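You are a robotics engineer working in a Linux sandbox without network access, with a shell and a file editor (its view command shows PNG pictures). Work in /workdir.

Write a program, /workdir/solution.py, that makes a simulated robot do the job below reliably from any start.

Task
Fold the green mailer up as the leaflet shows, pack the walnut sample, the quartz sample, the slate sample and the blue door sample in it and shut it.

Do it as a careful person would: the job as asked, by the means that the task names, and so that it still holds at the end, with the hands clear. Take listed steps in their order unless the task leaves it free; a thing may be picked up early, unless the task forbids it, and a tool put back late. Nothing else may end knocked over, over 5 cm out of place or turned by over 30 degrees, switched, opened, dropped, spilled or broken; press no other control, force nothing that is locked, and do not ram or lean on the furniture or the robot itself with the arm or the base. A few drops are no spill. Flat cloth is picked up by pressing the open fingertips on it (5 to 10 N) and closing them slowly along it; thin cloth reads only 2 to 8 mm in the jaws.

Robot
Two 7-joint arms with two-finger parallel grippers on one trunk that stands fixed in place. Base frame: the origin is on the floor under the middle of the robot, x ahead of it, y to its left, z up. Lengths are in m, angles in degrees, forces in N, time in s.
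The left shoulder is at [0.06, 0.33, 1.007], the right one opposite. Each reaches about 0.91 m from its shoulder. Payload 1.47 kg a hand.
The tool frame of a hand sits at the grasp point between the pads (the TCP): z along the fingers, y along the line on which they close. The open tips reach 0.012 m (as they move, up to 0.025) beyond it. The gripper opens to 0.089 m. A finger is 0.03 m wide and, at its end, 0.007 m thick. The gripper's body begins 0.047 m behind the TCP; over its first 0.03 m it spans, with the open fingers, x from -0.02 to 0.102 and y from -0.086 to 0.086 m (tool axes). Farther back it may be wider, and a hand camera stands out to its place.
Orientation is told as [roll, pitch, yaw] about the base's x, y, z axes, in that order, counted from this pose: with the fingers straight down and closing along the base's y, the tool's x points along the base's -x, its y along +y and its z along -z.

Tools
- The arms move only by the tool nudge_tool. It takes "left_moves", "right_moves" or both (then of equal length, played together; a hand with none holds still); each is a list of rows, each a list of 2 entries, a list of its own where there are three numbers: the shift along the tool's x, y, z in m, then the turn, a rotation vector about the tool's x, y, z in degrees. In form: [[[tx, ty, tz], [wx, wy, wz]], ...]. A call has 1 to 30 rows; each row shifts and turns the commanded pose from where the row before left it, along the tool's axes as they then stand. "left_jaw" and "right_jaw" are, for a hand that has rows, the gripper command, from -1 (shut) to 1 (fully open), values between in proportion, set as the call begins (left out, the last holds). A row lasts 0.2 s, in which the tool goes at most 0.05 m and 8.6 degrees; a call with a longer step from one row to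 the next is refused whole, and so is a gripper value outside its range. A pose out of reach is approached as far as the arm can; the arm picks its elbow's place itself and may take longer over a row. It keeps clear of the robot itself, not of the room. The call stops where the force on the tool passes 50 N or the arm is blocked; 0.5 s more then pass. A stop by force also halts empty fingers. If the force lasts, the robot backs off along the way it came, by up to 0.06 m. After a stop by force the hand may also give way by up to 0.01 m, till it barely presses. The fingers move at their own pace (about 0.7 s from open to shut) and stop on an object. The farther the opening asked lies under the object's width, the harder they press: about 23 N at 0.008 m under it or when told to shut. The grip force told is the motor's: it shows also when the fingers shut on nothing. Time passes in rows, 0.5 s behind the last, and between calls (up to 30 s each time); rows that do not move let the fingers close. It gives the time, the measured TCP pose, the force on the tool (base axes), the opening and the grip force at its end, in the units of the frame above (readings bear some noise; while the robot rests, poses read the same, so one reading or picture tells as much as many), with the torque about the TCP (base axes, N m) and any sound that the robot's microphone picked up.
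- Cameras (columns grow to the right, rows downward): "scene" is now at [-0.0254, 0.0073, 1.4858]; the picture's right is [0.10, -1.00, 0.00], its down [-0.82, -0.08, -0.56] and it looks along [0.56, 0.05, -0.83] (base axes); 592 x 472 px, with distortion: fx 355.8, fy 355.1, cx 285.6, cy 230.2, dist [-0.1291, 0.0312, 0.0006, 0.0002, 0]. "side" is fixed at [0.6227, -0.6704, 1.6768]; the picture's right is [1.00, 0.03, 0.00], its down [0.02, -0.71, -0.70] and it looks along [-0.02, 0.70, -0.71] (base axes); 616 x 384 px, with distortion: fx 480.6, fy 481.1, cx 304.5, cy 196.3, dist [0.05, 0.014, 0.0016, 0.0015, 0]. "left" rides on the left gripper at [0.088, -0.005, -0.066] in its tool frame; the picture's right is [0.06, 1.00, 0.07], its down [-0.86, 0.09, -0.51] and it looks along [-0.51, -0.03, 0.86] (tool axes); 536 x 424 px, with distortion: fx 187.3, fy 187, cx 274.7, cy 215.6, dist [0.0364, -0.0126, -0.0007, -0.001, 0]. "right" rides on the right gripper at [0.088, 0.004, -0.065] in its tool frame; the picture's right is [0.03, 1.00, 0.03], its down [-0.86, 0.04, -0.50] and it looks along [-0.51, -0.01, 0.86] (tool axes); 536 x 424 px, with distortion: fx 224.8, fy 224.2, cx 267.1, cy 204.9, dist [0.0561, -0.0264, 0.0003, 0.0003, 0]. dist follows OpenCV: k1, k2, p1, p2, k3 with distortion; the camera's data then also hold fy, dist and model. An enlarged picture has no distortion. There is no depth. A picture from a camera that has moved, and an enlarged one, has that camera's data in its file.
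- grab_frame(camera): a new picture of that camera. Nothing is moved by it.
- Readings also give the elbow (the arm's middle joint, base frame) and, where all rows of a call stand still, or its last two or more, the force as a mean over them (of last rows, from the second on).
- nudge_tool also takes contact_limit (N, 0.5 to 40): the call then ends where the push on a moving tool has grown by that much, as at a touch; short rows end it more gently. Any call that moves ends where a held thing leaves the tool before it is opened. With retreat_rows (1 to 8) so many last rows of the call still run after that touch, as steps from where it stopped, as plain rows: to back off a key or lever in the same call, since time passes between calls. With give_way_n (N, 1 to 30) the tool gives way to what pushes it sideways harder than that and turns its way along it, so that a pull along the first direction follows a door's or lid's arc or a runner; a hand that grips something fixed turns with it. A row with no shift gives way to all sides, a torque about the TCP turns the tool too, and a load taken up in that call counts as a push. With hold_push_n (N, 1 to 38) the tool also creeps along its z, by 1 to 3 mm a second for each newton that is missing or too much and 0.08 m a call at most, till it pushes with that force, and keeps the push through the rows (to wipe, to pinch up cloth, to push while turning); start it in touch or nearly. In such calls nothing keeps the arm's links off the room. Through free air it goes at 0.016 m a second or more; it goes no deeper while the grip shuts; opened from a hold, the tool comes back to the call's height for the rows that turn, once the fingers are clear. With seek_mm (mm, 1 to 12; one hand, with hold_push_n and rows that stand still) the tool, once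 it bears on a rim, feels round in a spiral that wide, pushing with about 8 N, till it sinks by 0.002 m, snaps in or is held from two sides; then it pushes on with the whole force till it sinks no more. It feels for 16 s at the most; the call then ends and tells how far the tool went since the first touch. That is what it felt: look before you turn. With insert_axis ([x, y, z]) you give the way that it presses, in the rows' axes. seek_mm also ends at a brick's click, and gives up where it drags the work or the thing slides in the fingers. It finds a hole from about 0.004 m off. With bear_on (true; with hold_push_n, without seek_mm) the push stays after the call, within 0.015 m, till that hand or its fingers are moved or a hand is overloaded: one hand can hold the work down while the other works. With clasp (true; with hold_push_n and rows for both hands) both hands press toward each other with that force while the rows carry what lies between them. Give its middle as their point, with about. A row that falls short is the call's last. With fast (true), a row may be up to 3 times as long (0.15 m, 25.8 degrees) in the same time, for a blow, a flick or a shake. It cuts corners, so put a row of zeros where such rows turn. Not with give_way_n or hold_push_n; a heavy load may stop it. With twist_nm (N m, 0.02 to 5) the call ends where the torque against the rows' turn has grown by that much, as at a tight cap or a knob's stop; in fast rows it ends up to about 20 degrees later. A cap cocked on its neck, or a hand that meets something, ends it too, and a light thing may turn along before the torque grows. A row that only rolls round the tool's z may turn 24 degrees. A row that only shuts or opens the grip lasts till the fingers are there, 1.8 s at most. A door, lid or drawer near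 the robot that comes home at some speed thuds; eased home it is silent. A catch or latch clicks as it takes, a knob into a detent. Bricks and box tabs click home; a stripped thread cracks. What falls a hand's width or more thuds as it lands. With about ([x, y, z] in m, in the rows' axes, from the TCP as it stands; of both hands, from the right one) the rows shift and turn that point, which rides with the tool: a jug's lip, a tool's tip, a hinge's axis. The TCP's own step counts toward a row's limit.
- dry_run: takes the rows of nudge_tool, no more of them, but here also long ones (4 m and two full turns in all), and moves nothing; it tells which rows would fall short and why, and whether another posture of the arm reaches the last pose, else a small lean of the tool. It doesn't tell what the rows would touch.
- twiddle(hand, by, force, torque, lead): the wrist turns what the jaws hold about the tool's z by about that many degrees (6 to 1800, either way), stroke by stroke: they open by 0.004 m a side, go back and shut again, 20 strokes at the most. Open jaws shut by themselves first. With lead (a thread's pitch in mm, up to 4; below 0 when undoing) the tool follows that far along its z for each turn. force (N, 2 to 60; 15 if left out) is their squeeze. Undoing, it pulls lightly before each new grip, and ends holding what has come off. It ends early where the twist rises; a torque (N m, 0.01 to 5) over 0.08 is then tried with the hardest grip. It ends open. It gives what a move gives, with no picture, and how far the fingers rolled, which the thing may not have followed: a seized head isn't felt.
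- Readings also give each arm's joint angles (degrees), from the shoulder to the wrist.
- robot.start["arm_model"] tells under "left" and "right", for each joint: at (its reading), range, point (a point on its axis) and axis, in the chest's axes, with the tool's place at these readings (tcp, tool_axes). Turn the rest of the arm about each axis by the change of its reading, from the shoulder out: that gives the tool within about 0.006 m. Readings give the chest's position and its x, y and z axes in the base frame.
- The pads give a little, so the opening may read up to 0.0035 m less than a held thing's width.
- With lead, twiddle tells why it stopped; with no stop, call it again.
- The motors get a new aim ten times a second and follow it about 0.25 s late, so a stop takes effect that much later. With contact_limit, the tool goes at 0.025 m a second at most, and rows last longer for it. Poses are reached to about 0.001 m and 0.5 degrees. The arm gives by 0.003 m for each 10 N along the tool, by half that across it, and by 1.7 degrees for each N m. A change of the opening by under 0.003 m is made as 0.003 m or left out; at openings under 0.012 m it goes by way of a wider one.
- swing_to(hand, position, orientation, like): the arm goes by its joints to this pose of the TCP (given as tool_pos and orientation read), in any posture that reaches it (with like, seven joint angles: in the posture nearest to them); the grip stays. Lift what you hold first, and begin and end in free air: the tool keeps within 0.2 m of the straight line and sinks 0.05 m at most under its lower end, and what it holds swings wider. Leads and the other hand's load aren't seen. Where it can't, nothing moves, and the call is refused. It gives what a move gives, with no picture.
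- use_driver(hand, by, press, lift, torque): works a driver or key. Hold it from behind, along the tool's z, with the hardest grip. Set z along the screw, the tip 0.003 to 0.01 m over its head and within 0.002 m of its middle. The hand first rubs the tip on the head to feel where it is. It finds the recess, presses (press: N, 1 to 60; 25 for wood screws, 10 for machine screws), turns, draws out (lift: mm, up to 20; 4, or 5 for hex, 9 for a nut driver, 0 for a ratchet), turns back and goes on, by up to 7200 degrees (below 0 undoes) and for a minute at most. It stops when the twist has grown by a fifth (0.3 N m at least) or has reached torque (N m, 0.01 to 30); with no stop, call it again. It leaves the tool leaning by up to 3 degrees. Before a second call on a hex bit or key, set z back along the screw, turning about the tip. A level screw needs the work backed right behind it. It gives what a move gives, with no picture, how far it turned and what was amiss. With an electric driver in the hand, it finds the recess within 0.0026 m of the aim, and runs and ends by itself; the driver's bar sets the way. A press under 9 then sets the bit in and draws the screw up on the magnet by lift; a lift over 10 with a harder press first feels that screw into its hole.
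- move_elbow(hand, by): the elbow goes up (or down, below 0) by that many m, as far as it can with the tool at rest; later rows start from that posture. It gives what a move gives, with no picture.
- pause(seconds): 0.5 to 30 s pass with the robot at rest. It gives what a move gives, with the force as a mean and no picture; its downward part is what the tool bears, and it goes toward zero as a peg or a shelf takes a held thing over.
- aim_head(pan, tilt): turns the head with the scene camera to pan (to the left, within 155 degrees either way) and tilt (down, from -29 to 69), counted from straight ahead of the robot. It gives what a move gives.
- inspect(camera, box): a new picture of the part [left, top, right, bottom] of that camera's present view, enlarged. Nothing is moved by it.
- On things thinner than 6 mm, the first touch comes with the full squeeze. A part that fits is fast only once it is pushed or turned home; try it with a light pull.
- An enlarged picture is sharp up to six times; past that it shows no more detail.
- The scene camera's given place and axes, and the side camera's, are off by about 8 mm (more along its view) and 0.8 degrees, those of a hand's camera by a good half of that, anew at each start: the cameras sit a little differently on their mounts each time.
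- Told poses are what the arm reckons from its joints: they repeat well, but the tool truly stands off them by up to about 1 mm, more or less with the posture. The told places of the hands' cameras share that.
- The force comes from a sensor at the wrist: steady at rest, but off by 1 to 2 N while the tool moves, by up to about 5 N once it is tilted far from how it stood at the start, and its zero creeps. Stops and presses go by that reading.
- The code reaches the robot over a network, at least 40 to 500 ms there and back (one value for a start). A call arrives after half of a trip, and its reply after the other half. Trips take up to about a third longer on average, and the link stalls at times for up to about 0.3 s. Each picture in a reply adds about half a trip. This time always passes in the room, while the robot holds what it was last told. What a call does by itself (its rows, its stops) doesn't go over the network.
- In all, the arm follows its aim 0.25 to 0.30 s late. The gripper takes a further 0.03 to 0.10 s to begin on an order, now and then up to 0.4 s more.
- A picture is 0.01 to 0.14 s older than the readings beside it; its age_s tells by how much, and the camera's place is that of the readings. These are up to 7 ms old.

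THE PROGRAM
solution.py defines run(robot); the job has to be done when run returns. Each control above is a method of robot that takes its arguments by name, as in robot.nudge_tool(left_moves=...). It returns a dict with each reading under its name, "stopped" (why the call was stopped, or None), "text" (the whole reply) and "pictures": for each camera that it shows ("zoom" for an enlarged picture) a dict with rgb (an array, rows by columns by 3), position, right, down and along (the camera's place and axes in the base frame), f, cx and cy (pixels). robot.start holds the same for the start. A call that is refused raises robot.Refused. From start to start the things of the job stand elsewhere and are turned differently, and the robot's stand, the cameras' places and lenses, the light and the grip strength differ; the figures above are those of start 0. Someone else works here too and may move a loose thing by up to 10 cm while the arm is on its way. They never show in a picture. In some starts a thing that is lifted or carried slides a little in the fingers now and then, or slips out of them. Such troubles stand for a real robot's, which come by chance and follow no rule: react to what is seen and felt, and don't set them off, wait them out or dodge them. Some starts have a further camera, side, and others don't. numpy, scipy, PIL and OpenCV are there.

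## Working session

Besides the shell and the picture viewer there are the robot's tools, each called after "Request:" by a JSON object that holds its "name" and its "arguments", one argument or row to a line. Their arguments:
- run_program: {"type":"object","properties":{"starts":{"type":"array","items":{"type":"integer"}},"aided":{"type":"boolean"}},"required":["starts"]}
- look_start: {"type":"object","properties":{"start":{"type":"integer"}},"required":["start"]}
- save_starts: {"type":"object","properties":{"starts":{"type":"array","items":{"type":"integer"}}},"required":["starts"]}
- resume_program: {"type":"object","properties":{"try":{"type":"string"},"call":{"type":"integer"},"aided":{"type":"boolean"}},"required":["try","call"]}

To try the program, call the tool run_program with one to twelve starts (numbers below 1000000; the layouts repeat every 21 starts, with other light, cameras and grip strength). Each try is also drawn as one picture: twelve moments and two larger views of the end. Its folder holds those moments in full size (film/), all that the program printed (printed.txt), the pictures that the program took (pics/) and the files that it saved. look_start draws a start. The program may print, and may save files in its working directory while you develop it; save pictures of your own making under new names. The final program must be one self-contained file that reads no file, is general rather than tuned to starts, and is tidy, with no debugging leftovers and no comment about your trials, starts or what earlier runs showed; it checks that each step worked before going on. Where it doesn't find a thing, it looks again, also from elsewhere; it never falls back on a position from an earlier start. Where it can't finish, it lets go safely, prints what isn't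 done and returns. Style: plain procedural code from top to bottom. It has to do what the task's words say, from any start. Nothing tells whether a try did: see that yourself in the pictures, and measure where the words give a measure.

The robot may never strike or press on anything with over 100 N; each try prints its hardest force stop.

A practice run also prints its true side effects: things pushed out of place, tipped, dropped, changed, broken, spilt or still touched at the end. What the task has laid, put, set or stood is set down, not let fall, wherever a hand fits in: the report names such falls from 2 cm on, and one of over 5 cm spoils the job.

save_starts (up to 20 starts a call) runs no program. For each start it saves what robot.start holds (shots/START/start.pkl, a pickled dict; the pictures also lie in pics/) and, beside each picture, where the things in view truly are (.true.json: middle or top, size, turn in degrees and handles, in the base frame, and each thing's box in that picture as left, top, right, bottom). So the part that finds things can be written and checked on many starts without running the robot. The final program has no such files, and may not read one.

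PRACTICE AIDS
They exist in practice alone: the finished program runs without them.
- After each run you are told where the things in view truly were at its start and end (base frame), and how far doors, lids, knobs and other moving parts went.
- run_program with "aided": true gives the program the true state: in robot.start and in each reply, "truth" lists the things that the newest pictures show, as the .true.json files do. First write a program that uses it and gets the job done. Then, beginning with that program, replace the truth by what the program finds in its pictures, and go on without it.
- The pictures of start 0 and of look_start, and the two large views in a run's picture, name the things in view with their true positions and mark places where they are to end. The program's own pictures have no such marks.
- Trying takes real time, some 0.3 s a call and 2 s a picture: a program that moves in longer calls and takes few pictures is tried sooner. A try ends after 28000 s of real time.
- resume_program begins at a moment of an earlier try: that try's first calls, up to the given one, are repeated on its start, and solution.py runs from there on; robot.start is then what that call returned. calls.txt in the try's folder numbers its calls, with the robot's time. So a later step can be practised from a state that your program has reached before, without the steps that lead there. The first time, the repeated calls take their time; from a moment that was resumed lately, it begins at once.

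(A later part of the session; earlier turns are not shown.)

View /tmp/m.png

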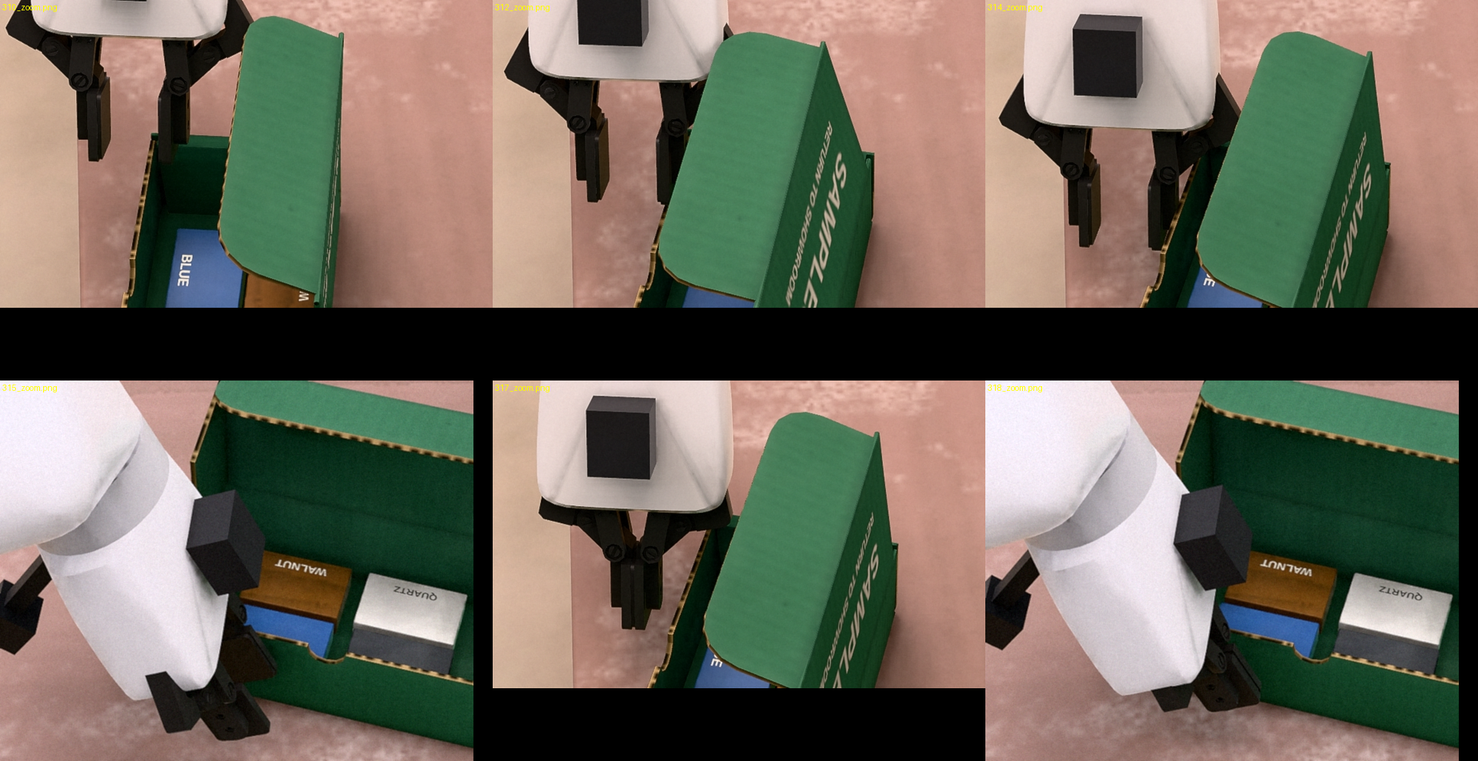

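```bash
cd /workdir && ls && cat dev/core.py
```

```text
__pycache__
dev
last.sh
lg
mk.sh
mont.py
pics
runs
shots
solution.py
start0
summ.py
import cv2
import numpy as np
from scipy import ndimage
from scipy.spatial.transform import Rotation

HANDS = ("left", "right")
SIDE = {"left": -1, "right": 1}
OTHER = {"left": "right", "right": "left"}
DOWN = np.diag([-1.0, 1.0, -1.0])
UP = np.array([0.0, 0.0, 1.0])
TIP = 24.5
G = {}


def unit(a):
    a = np.asarray(a, float)
    return a / np.linalg.norm(a)


def rot(axis, degrees):
    x, y, z = unit(axis)
    k = np.array([[0, -z, y], [z, 0, -x], [-y, x, 0]])
    a = np.radians(degrees)
    return np.eye(3) + np.sin(a) * k + (1 - np.cos(a)) * k @ k


def sin(degrees):
    return np.sin(np.radians(degrees))


def cos(degrees):
    return np.cos(np.radians(degrees))


def wrap(degrees, period=360):
    return (degrees + period / 2) % period - period / 2


def tool(heading, pitch=0.0, roll=0.0):
    """Fingers down, camera toward heading; the body leans toward the camera by pitch and to its left by roll."""
    return rot(UP, heading) @ rot([0, 1, 0], pitch) @ rot([1, 0, 0], -roll) @ np.diag([1.0, -1.0, -1.0])


def at(u, v, z, axes):
    """A fingertip pose given in the mailer's frame."""
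    turn = rot(UP, G["yaw"])
    return G["origin"] + turn @ np.array([u, v, z], float), turn @ axes


def local(point):
    return rot(UP, -G["yaw"]) @ (point - G["origin"])


def measured(hand):
    axes = Rotation.from_euler("xyz", G["reply"][hand + "_orientation"], degrees=True).as_matrix() @ DOWN
    return 1000 * np.array(G["reply"][hand + "_tool_pos"]) + TIP * axes[:, 2], axes


def force(hand):
    return np.array(G["reply"][hand + "_ft_force"], float)


def shifted(hand, by):
    point, axes = G["aim"][hand]
    return point + np.asarray(by, float), axes


def move(paths, step=35.0, turn=8.0, jaws=None, wait=0, **options):
    """Takes each hand's fingertip through its list of poses. True if the move was stopped."""
    paths = {h: p if isinstance(p, list) else [p] for h, p in paths.items()}
    poses = {h: [G["aim"][h]] for h in paths}
    for i in range(max(len(p) for p in paths.values())):
        legs = {}
        for h, path in paths.items():
            (a, first), (b, last) = poses[h][-1], path[min(i, len(path) - 1)]
            legs[h] = a, first, b - a, Rotation.from_matrix(first.T @ last).as_rotvec()
        rows = max(max(np.linalg.norm(d) / step, np.degrees(np.linalg.norm(w)) / turn) for _, _, d, w in legs.values())
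        rows = max(1, int(np.ceil(rows - 1e-6)))
        for h, (a, first, d, w) in legs.items():
            poses[h] += [(a + d * k / rows, first @ Rotation.from_rotvec(w * k / rows).as_matrix()) for k in range(1, rows + 1)]
    for h in poses:
        poses[h] += poses[h][-1:] * wait
    for begin in range(0, len(poses[h]) - 1, 30):
        args = dict(options)
        for h in poses:
            part = [(p - TIP * axes[:, 2], axes) for p, axes in poses[h][begin:begin + 31]]
            args[h + "_moves"] = [[(ra.T @ (b - a) / 1000).tolist(), Rotation.from_matrix(ra.T @ rb).as_rotvec(degrees=True).tolist()]
                                  for (a, ra), (b, rb) in zip(part, part[1:])]
            if jaws and h in jaws:
                args[h + "_jaw"] = float(np.clip(jaws[h] / 44.4 - 1, -1, 1))
            G["aim"][h] = poses[h][begin:begin + 31][-1]
        G["reply"] = G["robot"].nudge_tool(**args)
        if G["reply"]["stopped"]:
            for h in poses:
                G["aim"][h] = measured(h)
            return True
    return False


def pause(seconds):
    G["reply"] = G["robot"].pause(seconds=seconds)


def swing(hand, pose, like):
    point, axes = pose
    G["reply"] = G["robot"].swing_to(hand=hand, position=((point - TIP * axes[:, 2]) / 1000).tolist(), like=[float(q) for q in like],
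                                     orientation=Rotation.from_matrix(axes @ DOWN).as_euler("xyz", degrees=True).tolist())
    G["aim"][hand] = measured(hand) if G["reply"]["stopped"] else pose


def begin(robot):
    G.clear()
    G.update(robot=robot, reply=robot.start)
    G["aim"] = {h: measured(h) for h in HANDS}
```

```bash
cd /workdir && cat dev/model.py dev/job.py dev/dbg.py mk.sh lg
```

```text
def mirrored(points):
    return points + [(-u, v) for u, v in points[::-1]]


CARD = 3.0
# Panel: parent, a point of its crease, the way it folds, and its outline on the flat blank.
PANELS = {
    "base": (None, None, None, mirrored([(98.3, -51.4), (98.3, 51.4)])),
    "front": ("base", (0, -51.4), (-1, 0), mirrored([(4, -98), (9, -102), (11, -108.5), (95, -108.5), (95, -51.4)])),
    "back": ("base", (0, 51.4), (1, 0), mirrored([(95, 51.4), (95, 109.5)])),
    "lid": ("back", (0, 109.5), (1, 0), mirrored([(87, 109.5), (87, 209.2)])),
    "tuck": ("lid", (0, 209.2), (1, 0), mirrored([(81, 209.2), (81, 238.5), (78, 249.5), (70, 257.5), (59, 260.5)])),
}
for name, s in SIDE.items():
    for part, parent, u, outline in (
            (" outer", "base", 98.3, [(98.3, -53), (156.1, -53), (156.1, 53), (98.3, 53)]),
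            (" top", name + " outer", 156.1, [(156.1, -49.3), (163.1, -49.3), (163.1, 49.3), (156.1, 49.3)]),
            (" inner", name + " top", 163.1, [(163.1, -49.3), (219.4, -46), (219.4, 46), (163.1, 49.3)]),
            (" front ear", "front", 95, [(95, -107.5), (116, -106), (140, -92), (140, -59), (136, -55), (95, -55)]),
            (" back ear", "back", 95, [(95, 55), (136, 55), (140, 59), (140, 92), (116, 106), (95, 107.5)]),
            (" wing", "lid", 87, [(87, 112.5), (95, 114), (105, 121), (115, 129), (125, 140), (136, 155), (136, 185), (87, 202)])):
        PANELS[name + part] = parent, (s * u, 0), (0, -s), [(s * a, b) for a, b in outline[::s]]


def panel_pose(name, folds):
    """Rotation and shift that take a panel from the flat blank to where the given folds put it."""
    parent, point, axis, _ = PANELS[name]
    if parent is None:
        return np.eye(3), np.zeros(3)
    outer, shift = panel_pose(parent, folds)
    turn, point = rot([*axis, 0], folds.get(name, 0)), np.array([*point, CARD / 2])
    return outer @ turn, shift + outer @ (point - turn @ point)


def within(outline, points):
    inside = np.zeros(points.shape[:-1], bool)
    x, y = points[..., 0], points[..., 1]
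    for (a, b), (c, d) in zip(outline, outline[1:] + outline[:1]):
        if b != d:
            inside ^= ((b > y) != (d > y)) & (x < a + (y - b) * (c - a) / (d - b))
    return inside


FINGERS = np.array([(x, s * np.interp(d, [0, 2, 7, 8, 40, 49, 56], [4.8, 6.4, 6.8, 13, 13, 21.5, 33]), -d)
                    for d in range(57) for x in (-15, -7, 0, 7, 15) for s in (-1, 0, 1)])


def against(name, folds, u, v, axes, gap=0.0, inner=False):
    """The pose at which the shut fingers, their tip level with (u, v) of the blank, touch a panel's outer or inner face."""
    turn, shift = panel_pose(name, folds)
    points = FINGERS @ (turn.T @ axes).T + [u, v, 0]
    depths = points[within(PANELS[name][3], points), 2]
    depth = CARD + gap - depths.min() if inner else -gap - depths.max()
    return at(*(turn @ [u, v, depth] + shift), axes)


def lowest(axes):
    """How far the shut fingers reach below their tip's middle."""
    return -(FINGERS @ axes[2]).min()


def hold(hand, u, v, axes, push=15.0, height=CARD):
    z = height + lowest(axes)
    move({hand: at(u, v, z + 6, axes)}, wait=2)
    zero = force(hand)
    if not move({hand: at(u, v, z - 6, axes)}, step=3, contact_limit=3):
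        return False
    move({hand: shifted(hand, [0, 0, -push / 3])}, wait=1)
    for _ in range(2):
        felt = force(hand) - zero
        move({hand: shifted(hand, [felt[0] / 1.6, felt[1] / 1.6, (felt[2] - push) / 1.7])}, wait=1)
    move({hand: G["aim"][hand]}, hold_push_n=push, bear_on=True, insert_axis=(-G["aim"][hand][1][2]).tolist())
    return True


def let_go(hand, rise=25.0):
    move({hand: shifted(hand, [0, 0, rise])}, step=12, wait=1)
    G["aim"][hand] = measured(hand)


def sided(hand, pitch, forward=0.0):
    """Camera toward the hand's own side; the body leans that way by pitch and toward the front by forward."""
    return tool(90 - 90 * SIDE[hand], pitch, -SIDE[hand] * forward)


def pinch_pose(hand, tilt=0.0, press=0.0):
    s = SIDE[hand]
    turn, pivot = rot([0, s, 0], tilt), np.array([s * 98.0, 0, 0])
    return at(*(turn @ (np.array([s * 45, -51.4, 35 - press]) - pivot) + pivot), turn @ sided(hand, 25))


def take_front(hand):
    s, axes = SIDE[hand], sided(hand, 25)
    move({hand: [at(s * 170, -54, 110, axes), at(s * 60, -54, 90, axes), at(s * 45, -54, 35, axes)]}, jaws={hand: 30})
    move({hand: pinch_pose(hand)}, jaws={hand: 0}, wait=3)
    move({hand: pinch_pose(hand, press=7)}, wait=1)


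def leave_front(hand):
    s, axes = SIDE[hand], sided(hand, 25)
    move({hand: pinch_pose(hand)}, wait=1)
    move({hand: pinch_pose(hand)}, jaws={hand: 24}, wait=2)
    move({hand: [at(s * 60, -54, 90, axes), at(s * 200, -54, 110, axes)]})


def fold_ears(hand):
    s = SIDE[hand]

    def front(angle, gap=0):
        axes = sided(hand, 20, np.interp(angle, [30, 130], [12, -10]))
        return against(hand + " front ear", {"front": 90, hand + " front ear": angle}, s * 125, -55.4 - lowest(axes), axes, gap)

    def back(angle, gap=0):
        axes = sided(hand, np.interp(angle, [50, 130], [33, 22]), np.interp(angle, [10, 90], [-5, 18]))
        return against(hand + " back ear", {"back": 89, hand + " back ear": angle}, s * 125, 55.4 + lowest(axes), axes, gap)

    sweep, ease = (0, 15, 30, 45, 60, 75, 90, 105, 120, 135, 149), (130, 110, 90, 70)
    move({hand: [at(s * 200, -60, 90, sided(hand, 20)), at(s * 135, -95, 80, sided(hand, 20)), front(-10, 10)]}, jaws={hand: 0})
    move({hand: [front(a) for a in sweep]}, step=10, wait=12); rep('FE',hand)
    axes = sided(hand, 33, -5)
    move({hand: [front(a) for a in ease] + [at(s * 175, -30, 25, sided(hand, 20)), at(s * 175, 20, 25, axes), at(s * 175, 90, 25, axes), back(-10, 10)]}, step=18)
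    move({hand: [back(a) for a in sweep]}, step=10, wait=12); rep('BE',hand)
    move({hand: [back(a) for a in ease] + [at(s * 175, 10, 25, sided(hand, 20)), at(s * 220, 0, 80, sided(hand, 25))]}, step=18); rep('ears')


def roll_side(hand):
    s, holder = SIDE[hand], OTHER[hand]

    def under(outer, rest, pitch):
        axes = sided(hand, pitch)
        turn, shift = panel_pose(hand + " inner", {hand + " outer": outer, hand + " top": rest, hand + " inner": rest})
        return at(*(turn @ [s * 203, -10, 0] + shift + 15 * axes[:, 0]), axes)

    def over(u, z, pitch=0):
        axes = sided(hand, pitch)
        return at(*(np.array([s * u, -20, z]) - 15 * axes[:, 0]), axes)

    axes = sided(hand, 45)
    z = lowest(axes) + 3
    move({hand: [at(s * 260, -10, 70, axes), at(s * 250, -10, z, axes)], holder: [pinch_pose(holder), pinch_pose(holder, tilt=8)]}, turn=4, wait=1)
    move({hand: at(s * 205, -10, z, axes)}, step=15); rep('under',hand)
    move({holder: [pinch_pose(holder), pinch_pose(holder, press=9)]}, turn=3, wait=1)
    lift = (10, 5, 45), (20, 7, 45), (35, 8, 40), (50, 8, 35), (65, 8, 25), (80, 8, 15), (90, 10, 10), (90, 20, 10), (90, 30, 10), (90, 40, 5)
    move({hand: [under(*k) for k in lift]}, step=10); rep('lift',hand,holder)
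    move({hand: [over(86, 64), over(87, 58), over(86, 52), over(85, 46)]}, step=4, wait=15); rep('top',hand)
    move({hand: [over(*k) for k in ((82, 56), (62, 42), (64, 30), (68, 20), (74, 14), (84, 13, -3))]}, step=10); rep('roll',hand)
    move({hand: [over(92, 16, -3), over(104, 22, -3)]}, step=3, wait=5); rep('push',hand)
    move({hand: [over(102, 18, -3), over(92, 11, -3)]}, step=2); rep('ease',hand)
    move({hand: [over(75, 18), over(75, 72), at(s * 97, -10, 70, sided(hand, 0))]}, wait=1)
    move({hand: at(s * 97, -10, 52, sided(hand, 0))}, step=3, contact_limit=2); rep('touch',hand)
    move({hand: shifted(hand, [0, 0, -17])}, step=3, wait=6); rep('press',hand)
    move({hand: [at(s * 97, -10, 75, sided(hand, 0)), at(s * 200, -30, 110, sided(hand, 25))]}); rep('done')


def reach(hand, pose):
    """Swings the arm to a pose in its usual elbow-up posture."""
    m = -SIDE[hand]
    bearing = m * np.degrees(np.arctan2(pose[0][1] - 330 * m, pose[0][0] - 60))
    heading = m * np.degrees(np.arctan2(pose[1][0, 1], -pose[1][1, 1]))
    swing(hand, pose, [-bearing, 10, 0, 115, 0, 55, wrap(heading - bearing)])


def shortening(opening):
    """How far open fingertips stay behind shut ones."""
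    return 54.3 - np.sqrt(55 ** 2 - (opening / 2 - 9) ** 2)


def grip_pose(point, axes, clear):
    """The pose for a sample's length between the pads, their lowest corner that far over the given point."""
    height = clear + 15 * abs(axes[2, 0])
    return point + height * UP + shortening(60) * axes[:, 2], axes


def pack(hand, place, yaw, u, v, pitch):
    m = -SIDE[hand]
    heading = m * (wrap(m * (yaw + 90) + 70, 180) - 70)
    grip = grip_pose(place, tool(heading, pitch), 6)
    reach(hand, (grip[0] + 110 * UP, grip[1])); J(hand)
    move({hand: [(grip[0] + 30 * UP, grip[1])]}, jaws={hand: 86}, wait=2)
    move({hand: grip}, step=12, wait=1)
    move({hand: grip}, jaws={hand: 45}); rep('grip', hand)
    end = m * (wrap(m * (G["yaw"] + 270) + 180) - 180)
    side = at(-m * 250, -10, 110, DOWN)[0]; low = at(-m * 300, 60, 30, DOWN)[0]
    down = grip_pose(at(u, v, CARD, DOWN)[0], tool(end, pitch), 6)
    if move({hand: [(grip[0] + 25 * UP, grip[1]), (low, tool((heading + end) / 2, pitch)), (low, down[1]), (side, down[1]), (down[0] + 90 * UP, down[1]), (down[0] + 25 * UP, down[1])]}, wait=2): return False
    move({hand: (down[0] - 5 * UP, down[1])}, step=4, contact_limit=3); rep('down',hand); log(local(down[0]))
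    move({hand: G["aim"][hand]}, jaws={hand: 64}); rep('open',hand)
    move({hand: [(down[0] + 20 * UP, down[1])]}, step=6)
    move({hand: [(down[0] + 90 * UP, down[1]), (side, down[1]), (side, tool(end / 2)), (side, tool(0))]})
    return True


def crease_tuck(hand):
    s = SIDE[hand]

    def pinch(angle, out=0.0):
        turn, shift = panel_pose("tuck", {"back": 89.5, "tuck": angle})
        axes = rot([1, 0, 0], angle) @ sided(hand, 70)
        return at(*(turn @ [s * 66, 236, CARD / 2] + shift - out * axes[:, 2]), axes)

    move({hand: [at(s * 260, 0, 200, sided(hand, 40)), pinch(0, 110), pinch(0)]}, jaws={hand: 44}); J(hand)
    move({hand: pinch(0)}, jaws={hand: 0}); rep('pinch',hand)
    move({hand: [pinch(a) for a in range(0, 61, 6)]}); rep('T60',hand); J(hand)
    move({hand: [pinch(a) for a in range(66, 121, 6)]}, wait=12); rep('T120',hand); J(hand); zoom('scene',(0,0,100),200)
    move({hand: [pinch(a) for a in range(114, 65, -8)]})
    move({hand: pinch(66)}, jaws={hand: 30})
    move({hand: [pinch(66, 110), pinch(33, 120), pinch(0, 120)]}); rep('rel',hand)


def crease_wing(hand):
    s, axes = SIDE[hand], sided(hand, 70)

    def wing(angle, gap=0.0):
        folds = {"back": 89.5, "lid": np.interp(angle, [0, 20, 60, 90, 130], [0, 6, 4, 0, -9]), hand + " wing": angle}
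        return against(hand + " wing", folds, s * 123, 165, axes, gap)

    move({hand: [at(s * 230, 0, 150, sided(hand, 60)), at(s * 190, 90, 120, axes), wing(0, 25)]}, jaws={hand: 0}); J(hand)
    for A in ((0,15,30),(45,60),(75,90),(105,120),(135,150)):
        move({hand: [wing(a) for a in A]}, step=10, wait=1); rep('W%d'%A[-1],hand)
    pause(3); zoom('scene',(0,0,100),200); J(hand)
    move({hand: [wing(a) for a in (130, 110, 90, 70)] + [at(s * 190, 10, 120, axes), at(s * 230, -30, 140, sided(hand, 30))]}, step=18); rep('rel')


def shut_lid():
    pusher, guide = sided("right", 45), sided("left", 25)

    def on_lid(angle, gap=0.0):
        return against("lid", {"back": 90, "lid": angle}, 40, 192, pusher, gap)

    def on_tuck(lid, tuck, rise=0.0):
        turn, shift = panel_pose("tuck", {"back": 90, "lid": lid, "tuck": tuck})
        return at(*(turn @ [-35, 246, 0] + shift - guide @ [15, 0, -shortening(88)] + [0, 44.4, rise]), guide)

    move({"left": [at(-220, 40, 230, guide), on_tuck(0, 55, 25), on_tuck(0, 55)],
          "right": [at(230, 90, 170, pusher), on_lid(0, 30), on_lid(0, 2)]}, jaws={"left": 89, "right": 0}); J('left'); J('right')
    for A in (((0,70),(3,90),(10,100)),((18,105),(26,108)),((33,110),(40,112)),((47,112),(54,113)),((60,113),(65,109))):
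        move({"left": [on_tuck(*k) for k in A], "right": [on_lid(k[0]) for k in A]}, step=8, wait=1); rep('L%d'%A[-1][0],'left','right')
        if A[-1][0] in (40,65): zoom('scene',(0,0,60),160)
    move({"left": [on_tuck(65, 95, 3), on_tuck(65, 95, 80), at(-220, 0, 180, guide)]}); rep('out','right')
    for a in (75,85,90,93,96):
        move({"right": on_lid(a)}, step=6, wait=1); rep('L%d'%a,'right')
    pause(4)
    move({"right": [on_lid(88), on_lid(80)]}, step=4); rep('rel','right')
    move({"right": [at(80, 0, 130, pusher), at(230, 0, 170, pusher)]}); rep('end'); pause(10); rep('end')

# ---- debugging helpers
import pickle
np.set_printoptions(precision=1, suppress=True, linewidth=200)
LOG = open('log.txt', 'w')
SHORT = {'left ': 'L', 'right ': 'R', 'inner wall': 'in', 'wall top': 'top', 'outer wall': 'out', 'back ear': 'be', 'front ear': 'fe', 'lid wing': 'wg', 'back wall': 'B', 'front wall': 'F'}
def log(*a): print(*a, file=LOG, flush=True)
def truth():
    t = G['reply'].get('truth')
    if isinstance(t, dict): t = t['things']
    return {x['name'].replace('green mailer ', ''): x for x in (t or [])}
def angles():
    T = truth(); o = []
    for k, v in sorted(T.items()):
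        if 'now' in v:
            for a, b in SHORT.items(): k = k.replace(a, b)
            if abs(v["now"]) > 0.9 and not (G.get("quiet") and k[1:] in ("fe","be","in","out","top") and 84<v["now"]<96): o.append(f"{k}={v['now']:.0f}")
    m = T.get('green mailer')
    if m and 'origin' in G:
        d = local(1000 * np.array(m['centre'])); o.append(f"|{d[0]:.0f},{d[1]:.0f},{wrap(m['yaw']-G['yaw']):.0f}" + (f" tilt {m['tilt']:g}" if m['tilt'] else ''))
    return ' '.join(o)
PIV = {'left inner wall': (-163.1, 0), 'left wall top': (-156.1, 0), 'left outer wall': (-98.3, 0), 'right inner wall': (163.1, 0), 'right wall top': (156.1, 0), 'right outer wall': (98.3, 0), 'back wall': (0, 51.4), 'front wall': (0, -51.4), 'lid': (0, 109.5)}
def trueframe(z=None):
    T = truth(); m = T['green mailer']
    A = [(0, 0)]; B = [m['centre'][:2]]
    flat = all(abs(v['now']) < 3 for v in T.values() if 'now' in v)
    for k, p in PIV.items():
        if k in T and (flat or 'outer' in k or k in ('back wall', 'front wall')): A.append(p); B.append(T[k]['pivot'][:2])
    A = np.array(A, float); B = 1000 * np.array(B); a = A - A.mean(0); b = B - B.mean(0)
    y = np.degrees(np.arctan2((a[:, 0] * b[:, 1] - a[:, 1] * b[:, 0]).sum(), (a * b).sum())) if len(A) > 2 else m['yaw']
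    y = m['yaw'] + np.clip(wrap(y - m['yaw']), -0.5, 0.5)
    G['yaw'] = y; c = B.mean(0) - rot(UP, y)[:2, :2] @ A.mean(0)
    G['origin'] = np.array([c[0], c[1], G['origin'][2] if z is None else z])
def fmt(a, d=0): return ','.join(f'{x:.{d}f}' for x in a)
def rep(tag, *hands):
    o = [f"#{G['robot'].n}", tag]
    for h in hands:
        p, R = measured(h); Rm = rot(UP, -G['yaw'])
        o += [h[0], fmt(local(p), 1), 'e', fmt(Rm @ (p - G['aim'][h][0]), 1), 'F', fmt(Rm @ force(h), 1)]
        w = G['reply'][h + '_width'] * 1000
        if w > 1: o += [f'w{w:.1f}']
    log(*o, angles())
class Spy:
    def __init__(s, robot, n=0): s.r = robot; s.start = robot.start; s.Refused = robot.Refused; s.n = n
    def __getattr__(s, k):
        f = getattr(s.r, k)
        def g(**kw):
            s.n += 1
            r = f(**kw)
            warn = [l[:200] for l in r['text'].split('\n') if not l.startswith(('time_s', 'left_', 'right_', 'chest', 'head', 'left joints', 'right joints')) and 'times;' not in l and 'as was asked' not in l and not l.startswith('stops so far') and l.strip()]
            if warn and k not in ('inspect', 'grab_frame'): log(f'   [{s.n} {k}]', *warn)
            return r
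        return g
def cams(n): G['cams'] = pickle.load(open(f'/workdir/shots/{n}/start.pkl', 'rb'))['pictures']
def zoom(cam='scene', c=(0, 0, 30), half=170):
    pic = G['cams'][cam]; d = at(*c, DOWN)[0] / 1000 - pic['position']; z = d @ pic['along']
    x = pic['cx'] + pic['f'] * (d @ pic['right']) / z; y = pic['cy'] + pic['f'] * (d @ pic['down']) / z; k = half / 1000 * pic['f'] / z
    H, Wd = pic['rgb'].shape[:2]
    G['robot'].inspect(camera=cam, box=[int(max(0, x - k)), int(max(0, y - k * H / Wd)), int(min(Wd, x + k)), int(min(H, y + k * H / Wd))])
def init(robot, n=0, start=0, z=743.8):
    begin(Spy(robot, n)); cams(start); trueframe(z)
def J(h): log('   q',h,fmt(G['reply'][h+'_joint angles']))
#!/bin/bash
cd /workdir; f="dev/core.py dev/dbg.py"; for x in "$@"; do f="$f dev/$x.py"; done; cat $f > solution.py; python3 -m py_compile solution.py
#!/bin/bash
cd /workdir; d=$(ls -d runs/* | tail -1); cat $d/log.txt | cut -c1-${1:-260}; z=$(ls $d/pics/*zoom.png 2>/dev/null | tail -${2:-6}); [ -n "$z" ] && python3 mont.py 3 0.8 $z; true
```

```bash
cd /workdir && ls dev && cat dev/x6.py && echo ------- && cat dev/x3.py && echo ---- && ls -t dev | head -4 && cat dev/cam.py && nproc && free -g && python3 -c "import cv2, scipy, numpy; print(cv2.__version__, scipy.__version__, numpy.__version__)"
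```

```text
cam.py
core.py
dbg.py
e1.py
e2.py
e3.py
e4.py
e5.py
geo.py
job.py
lib0.py
model.py
rect.py
survey.py
x1.py
x10.py
x10e.py
x11.py
x12.py
x13.py
x14.py
x15.py
x2.py
x3.py
x4.py
x5.py
x6.py
x7.py
x8.py
x9.py
def J(h): log('   q',h,fmt(G['reply'][h+'_joint angles']))
def run(robot):
    init(robot,21); Z=G['origin'][2]
    H=tool(0,25,-10); O=tool(0,-60)
    move({'right':at(25,-92,40,H),'left':at(-150,215,90,O)})
    z=lowest(H)+3
    move({'right':at(25,-92,z+3,H),'left':at(-125,230,lowest(O)+5,O)})
    move({'right':at(25,-90,z-11,H)},step=4,wait=1); rep('seesaw','right')
    move({'left':at(-68,230,lowest(O)+5,O)},step=20)
    move({'right':at(25,-92,z+3,H)},step=4,wait=1); rep('rel','right','left'); 
    move({'right':[at(25,-92,z+30,H),at(-15,-12,z+30,H)]}); move({'right':at(-15,-12,z+6,H)},step=6)
    hold('right',-15,-12,H,22); rep('hold','right','left'); trueframe(); J('right')
    def B(a): return against('tuck',{'back':a-8,'lid':9,'tuck':3},-68,230,O)
    for A in ((15,25,35,45,55),(65,75,85),(95,103)):
        move({'left':[B(a) for a in A]},step=20,wait=1); rep('B%d'%A[-1],'left')
    pause(2)
    move({'left':[B(80),B(65),B(50),B(40)]},step=25); move({'left':shifted('left',[0,90,0])}); rep('rel','left')
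    let_go('right'); rep('free'); trueframe()
    H=tool(180,25); O=tool(0,0,-20)
    move({'left':[at(-220,60,150,tool(90)),at(-60,10,90,H),at(15,16,40,H)],'right':[at(40,-60,80,O),at(60,-140,60,O),at(30,-140,30,O)]}); J('left')
    hold('left',15,16,H,22); rep('hold','left'); trueframe()
    def E(a,d,gap=0):
        e=np.array([30,-51.4-57*cos(a),57*sin(a)]); return at(*(e+O[:,2]*d+O[:,1]*(13+gap)),O)
    def F(a,gap=0): return against('front',{'front':a},30,-51.4-44,tool(0,0,np.interp(a,[90,130],[-20,-10])),gap)
    move({'right':[E(0,-10,12),E(0,36,12),E(0,36,2)]},step=15); rep('under','right'); J('right')
    for A in (((0,36),(5,30),(12,25)),((20,21),(30,18)),((45,15),(60,14),(75,14))):
        move({'right':[E(*a,-2) for a in A]},step=8,wait=1); rep('E%d'%A[-1][0],'right')
    for A in ((90,105,120,135),(142,150)):
        move({'right':[F(a) for a in A]},step=10,wait=1); rep('F%d'%A[-1],'right')
    move({'right':shifted('right',[0,0,-8])},step=3,wait=1); rep('down','right')
    pause(4)
    move({'right':[F(a) for a in (135,110,90,70)]+[at(30,-90,85,O)]},step=15); rep('rel','right')
    let_go('left'); trueframe()
    V=tool(0)
    move({'left':[at(-10,0,90,H),at(-200,0,110,H)],'right':[G['aim']['right'],at(30,-53,90,V)]},jaws={'right':40})
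    move({'right':at(30,-52.5,35,V)}); move({'right':G['aim']['right']},jaws={'right':0}); rep('pinch','right')
    G['origin'][:2]=530,0; G['yaw']=-90
    move({'right':at(30,-52.5,35,V)},step=15); rep('drag','right')
    move({'right':G['aim']['right']},jaws={'right':40}); move({'right':at(30,-52.5,90,V)}); rep('free','right'); trueframe()
    H=tool(0,33); O=tool(0,-50)
    move({'right':[at(125,-15,80,H)],'left':[at(-220,120,150,tool(90)),at(-170,200,110,O)]},jaws={'right':0})
    hold('right',125,-15,H,22); rep('hold','right'); trueframe()
    move({'left':B(35)})
    for A in ((50,65,80,95),(110,125),(135,146)):
        move({'left':[B(a) for a in A]},step=20,wait=1); rep('B%d'%A[-1],'left')
    zoom('side',(0,0,50),250)
    O2=tool(0,-25,8)
    def BB(a,v,u=0): return against('lid' if v>125 else 'back',{'back':a},u,v,O2)
    move({'left':BB(140,170,-20)},step=15,wait=1); rep('slide','left')
    move({'left':BB(141,97,20)},step=15,wait=1); rep('slide','left')
    move({'left':BB(150,97,20)},step=5,wait=1); rep('B150','left'); J('left')
    for i in range(2): move({'left':shifted('left',[0,0,-4])},step=3,wait=1); rep('down','left')
    pause(4); zoom('side',(0,0,50),250)
    move({'left':[BB(140,97,20),BB(130,170,-20)]+[B(a) for a in (125,110,95,80,70)]},step=20); rep('rel','left')
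    move({'left':shifted('left',[0,110,0])}); let_go('right',80); rep('free'); zoom('side',(0,0,50),250)
-------
def run(robot):
    init(robot,17); Z=G['origin'][2]
    def cage(z): return {'left':at(-150,-72,z,tool(90)),'right':at(150,72,z,tool(90))}
    move(cage(8)); move(cage(-2.5),step=4,wait=1); rep('cage','left','right')
    G['yaw']=-90; G['origin']=np.array([450+45,30,Z])
    move(cage(-2.5),step=12,wait=1); rep('cage','left','right')
    move(cage(70)); trueframe()
    H=tool(180,30); O=tool(0,15,-50)
    move({'left':[at(15,16,60,H)],'right':[at(60,-140,60,O)]})
    hold('left',15,16,H,22); rep('hold','left'); trueframe()
    def F(a,gap=0): return against('front',{'front':a},30,-51.4-np.interp(a,[0,60],[54,44]),tool(0,15,np.interp(a,[45,130],[-50,-10])),gap)
    p=local(F(0)[0]); log(p)
    move({'right':[at(30,p[1]-35,30,O),at(30,p[1]-25,p[2],O)]}); move({'right':F(0,2)},step=10); rep('under','right')
    for A in ((0,10,20,30),(45,60,75,90),(105,120,135),(142,150)):
        move({'right':[F(a) for a in A]},step=10,wait=1); rep('F%d'%A[-1],'right','left')
    for i in range(2):
        move({'right':shifted('right',[0,0,-4])},wait=1); rep('down','right')
    pause(4)
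    move({'right':[F(a) for a in (135,110,90,70)]+[at(60,-110,90,tool(0,15,-20))]},step=15); rep('rel','right')
    let_go('left'); trueframe()
    H=tool(0,30); O=tool(180,20,4)
    move({'left':[at(-20,20,90,tool(180,30)),at(-45,272,60,O)],'right':[at(60,-60,110,H),at(-20,15,90,H)]})
    hold('right',-20,15,H); rep('hold','right','left'); trueframe(); log(G['reply']['left_joint angles'])
    z=lowest(O)
    move({'left':at(-35,272,z+5,O)}); move({'left':at(-35,272,z-5,O)},step=3,contact_limit=3); rep('table','left')
    move({'left':shifted('left',[0,0,0.1])},wait=2); f0=force('left')
    move({'left':shifted('left',rot(UP,G['yaw'])@[0,-15,0])},step=2,contact_limit=3); rep('edge','left')
    p=local(G['aim']['left'][0]); r=209-3.0; off=p-[0,51.4+209,1.5]
    for a in (0,3,7,12,18,25,33,42):
        move({'left':at(*(off+[0,51.4+r*cos(a),1.5+r*sin(a)]),O)},step=8,wait=1); rep('B%d r%.1f'%(a,r),'left')
        f=rot(UP,-G['yaw'])@(force('left')-f0); r+=np.clip((f[1]*cos(a)+f[2]*sin(a)-6)/3,-1.5,1.5)-(0.5 if a<15 else 0)
    zoom('side',(0,80,50),250)
    move({'left':[shifted('left',rot(UP,G['yaw'])@[0,25,0]),at(-45,272,110,O)]},step=15,wait=1); rep('rel','left')
----
x15.py
dbg.py
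job.py
x14.py
import numpy as np, cv2, json, pickle
from PIL import Image
def load(png):
    d=json.load(open(png[:-4]+'.json')); d={k:(np.array(v) if isinstance(v,list) else v) for k,v in d.items()}
    d['rgb']=np.array(Image.open(png).convert('RGB')); return d
def project(pic,P):
    d=np.asarray(P,float)-pic['position']; z=d@pic['along']; x=d@pic['right']/z; y=d@pic['down']/z
    if 'dist' in pic:
        k1,k2,p1,p2,k3=pic['dist']; r=x*x+y*y; g=1+k1*r+k2*r*r+k3*r**3
        x,y=x*g+2*p1*x*y+p2*(r+2*x*x),y*g+p1*(r+2*y*y)+2*p2*x*y
    return np.stack([pic['cx']+pic['f']*x,pic['cy']+pic.get('fy',pic['f'])*y],-1)
def back(pic,px,z):
    K=np.array([[pic['f'],0,pic['cx']],[0,pic.get('fy',pic['f']),pic['cy']],[0,0,1]])
    n=cv2.undistortPoints(np.array(px,float).reshape(-1,1,2),K,np.array(pic.get('dist',np.zeros(5)),float))[:,0]
    d=n[:,:1]*pic['right']+n[:,1:]*pic['down']+pic['along']
    return pic['position']+d*((z-pic['position'][2])/d[:,2:])
2
               total        used        free      shared  buff/cache   available
Mem:               3           0           3           0           0           3
Swap:              0           0           0
4.12.0 1.16.1 2.3.5
```

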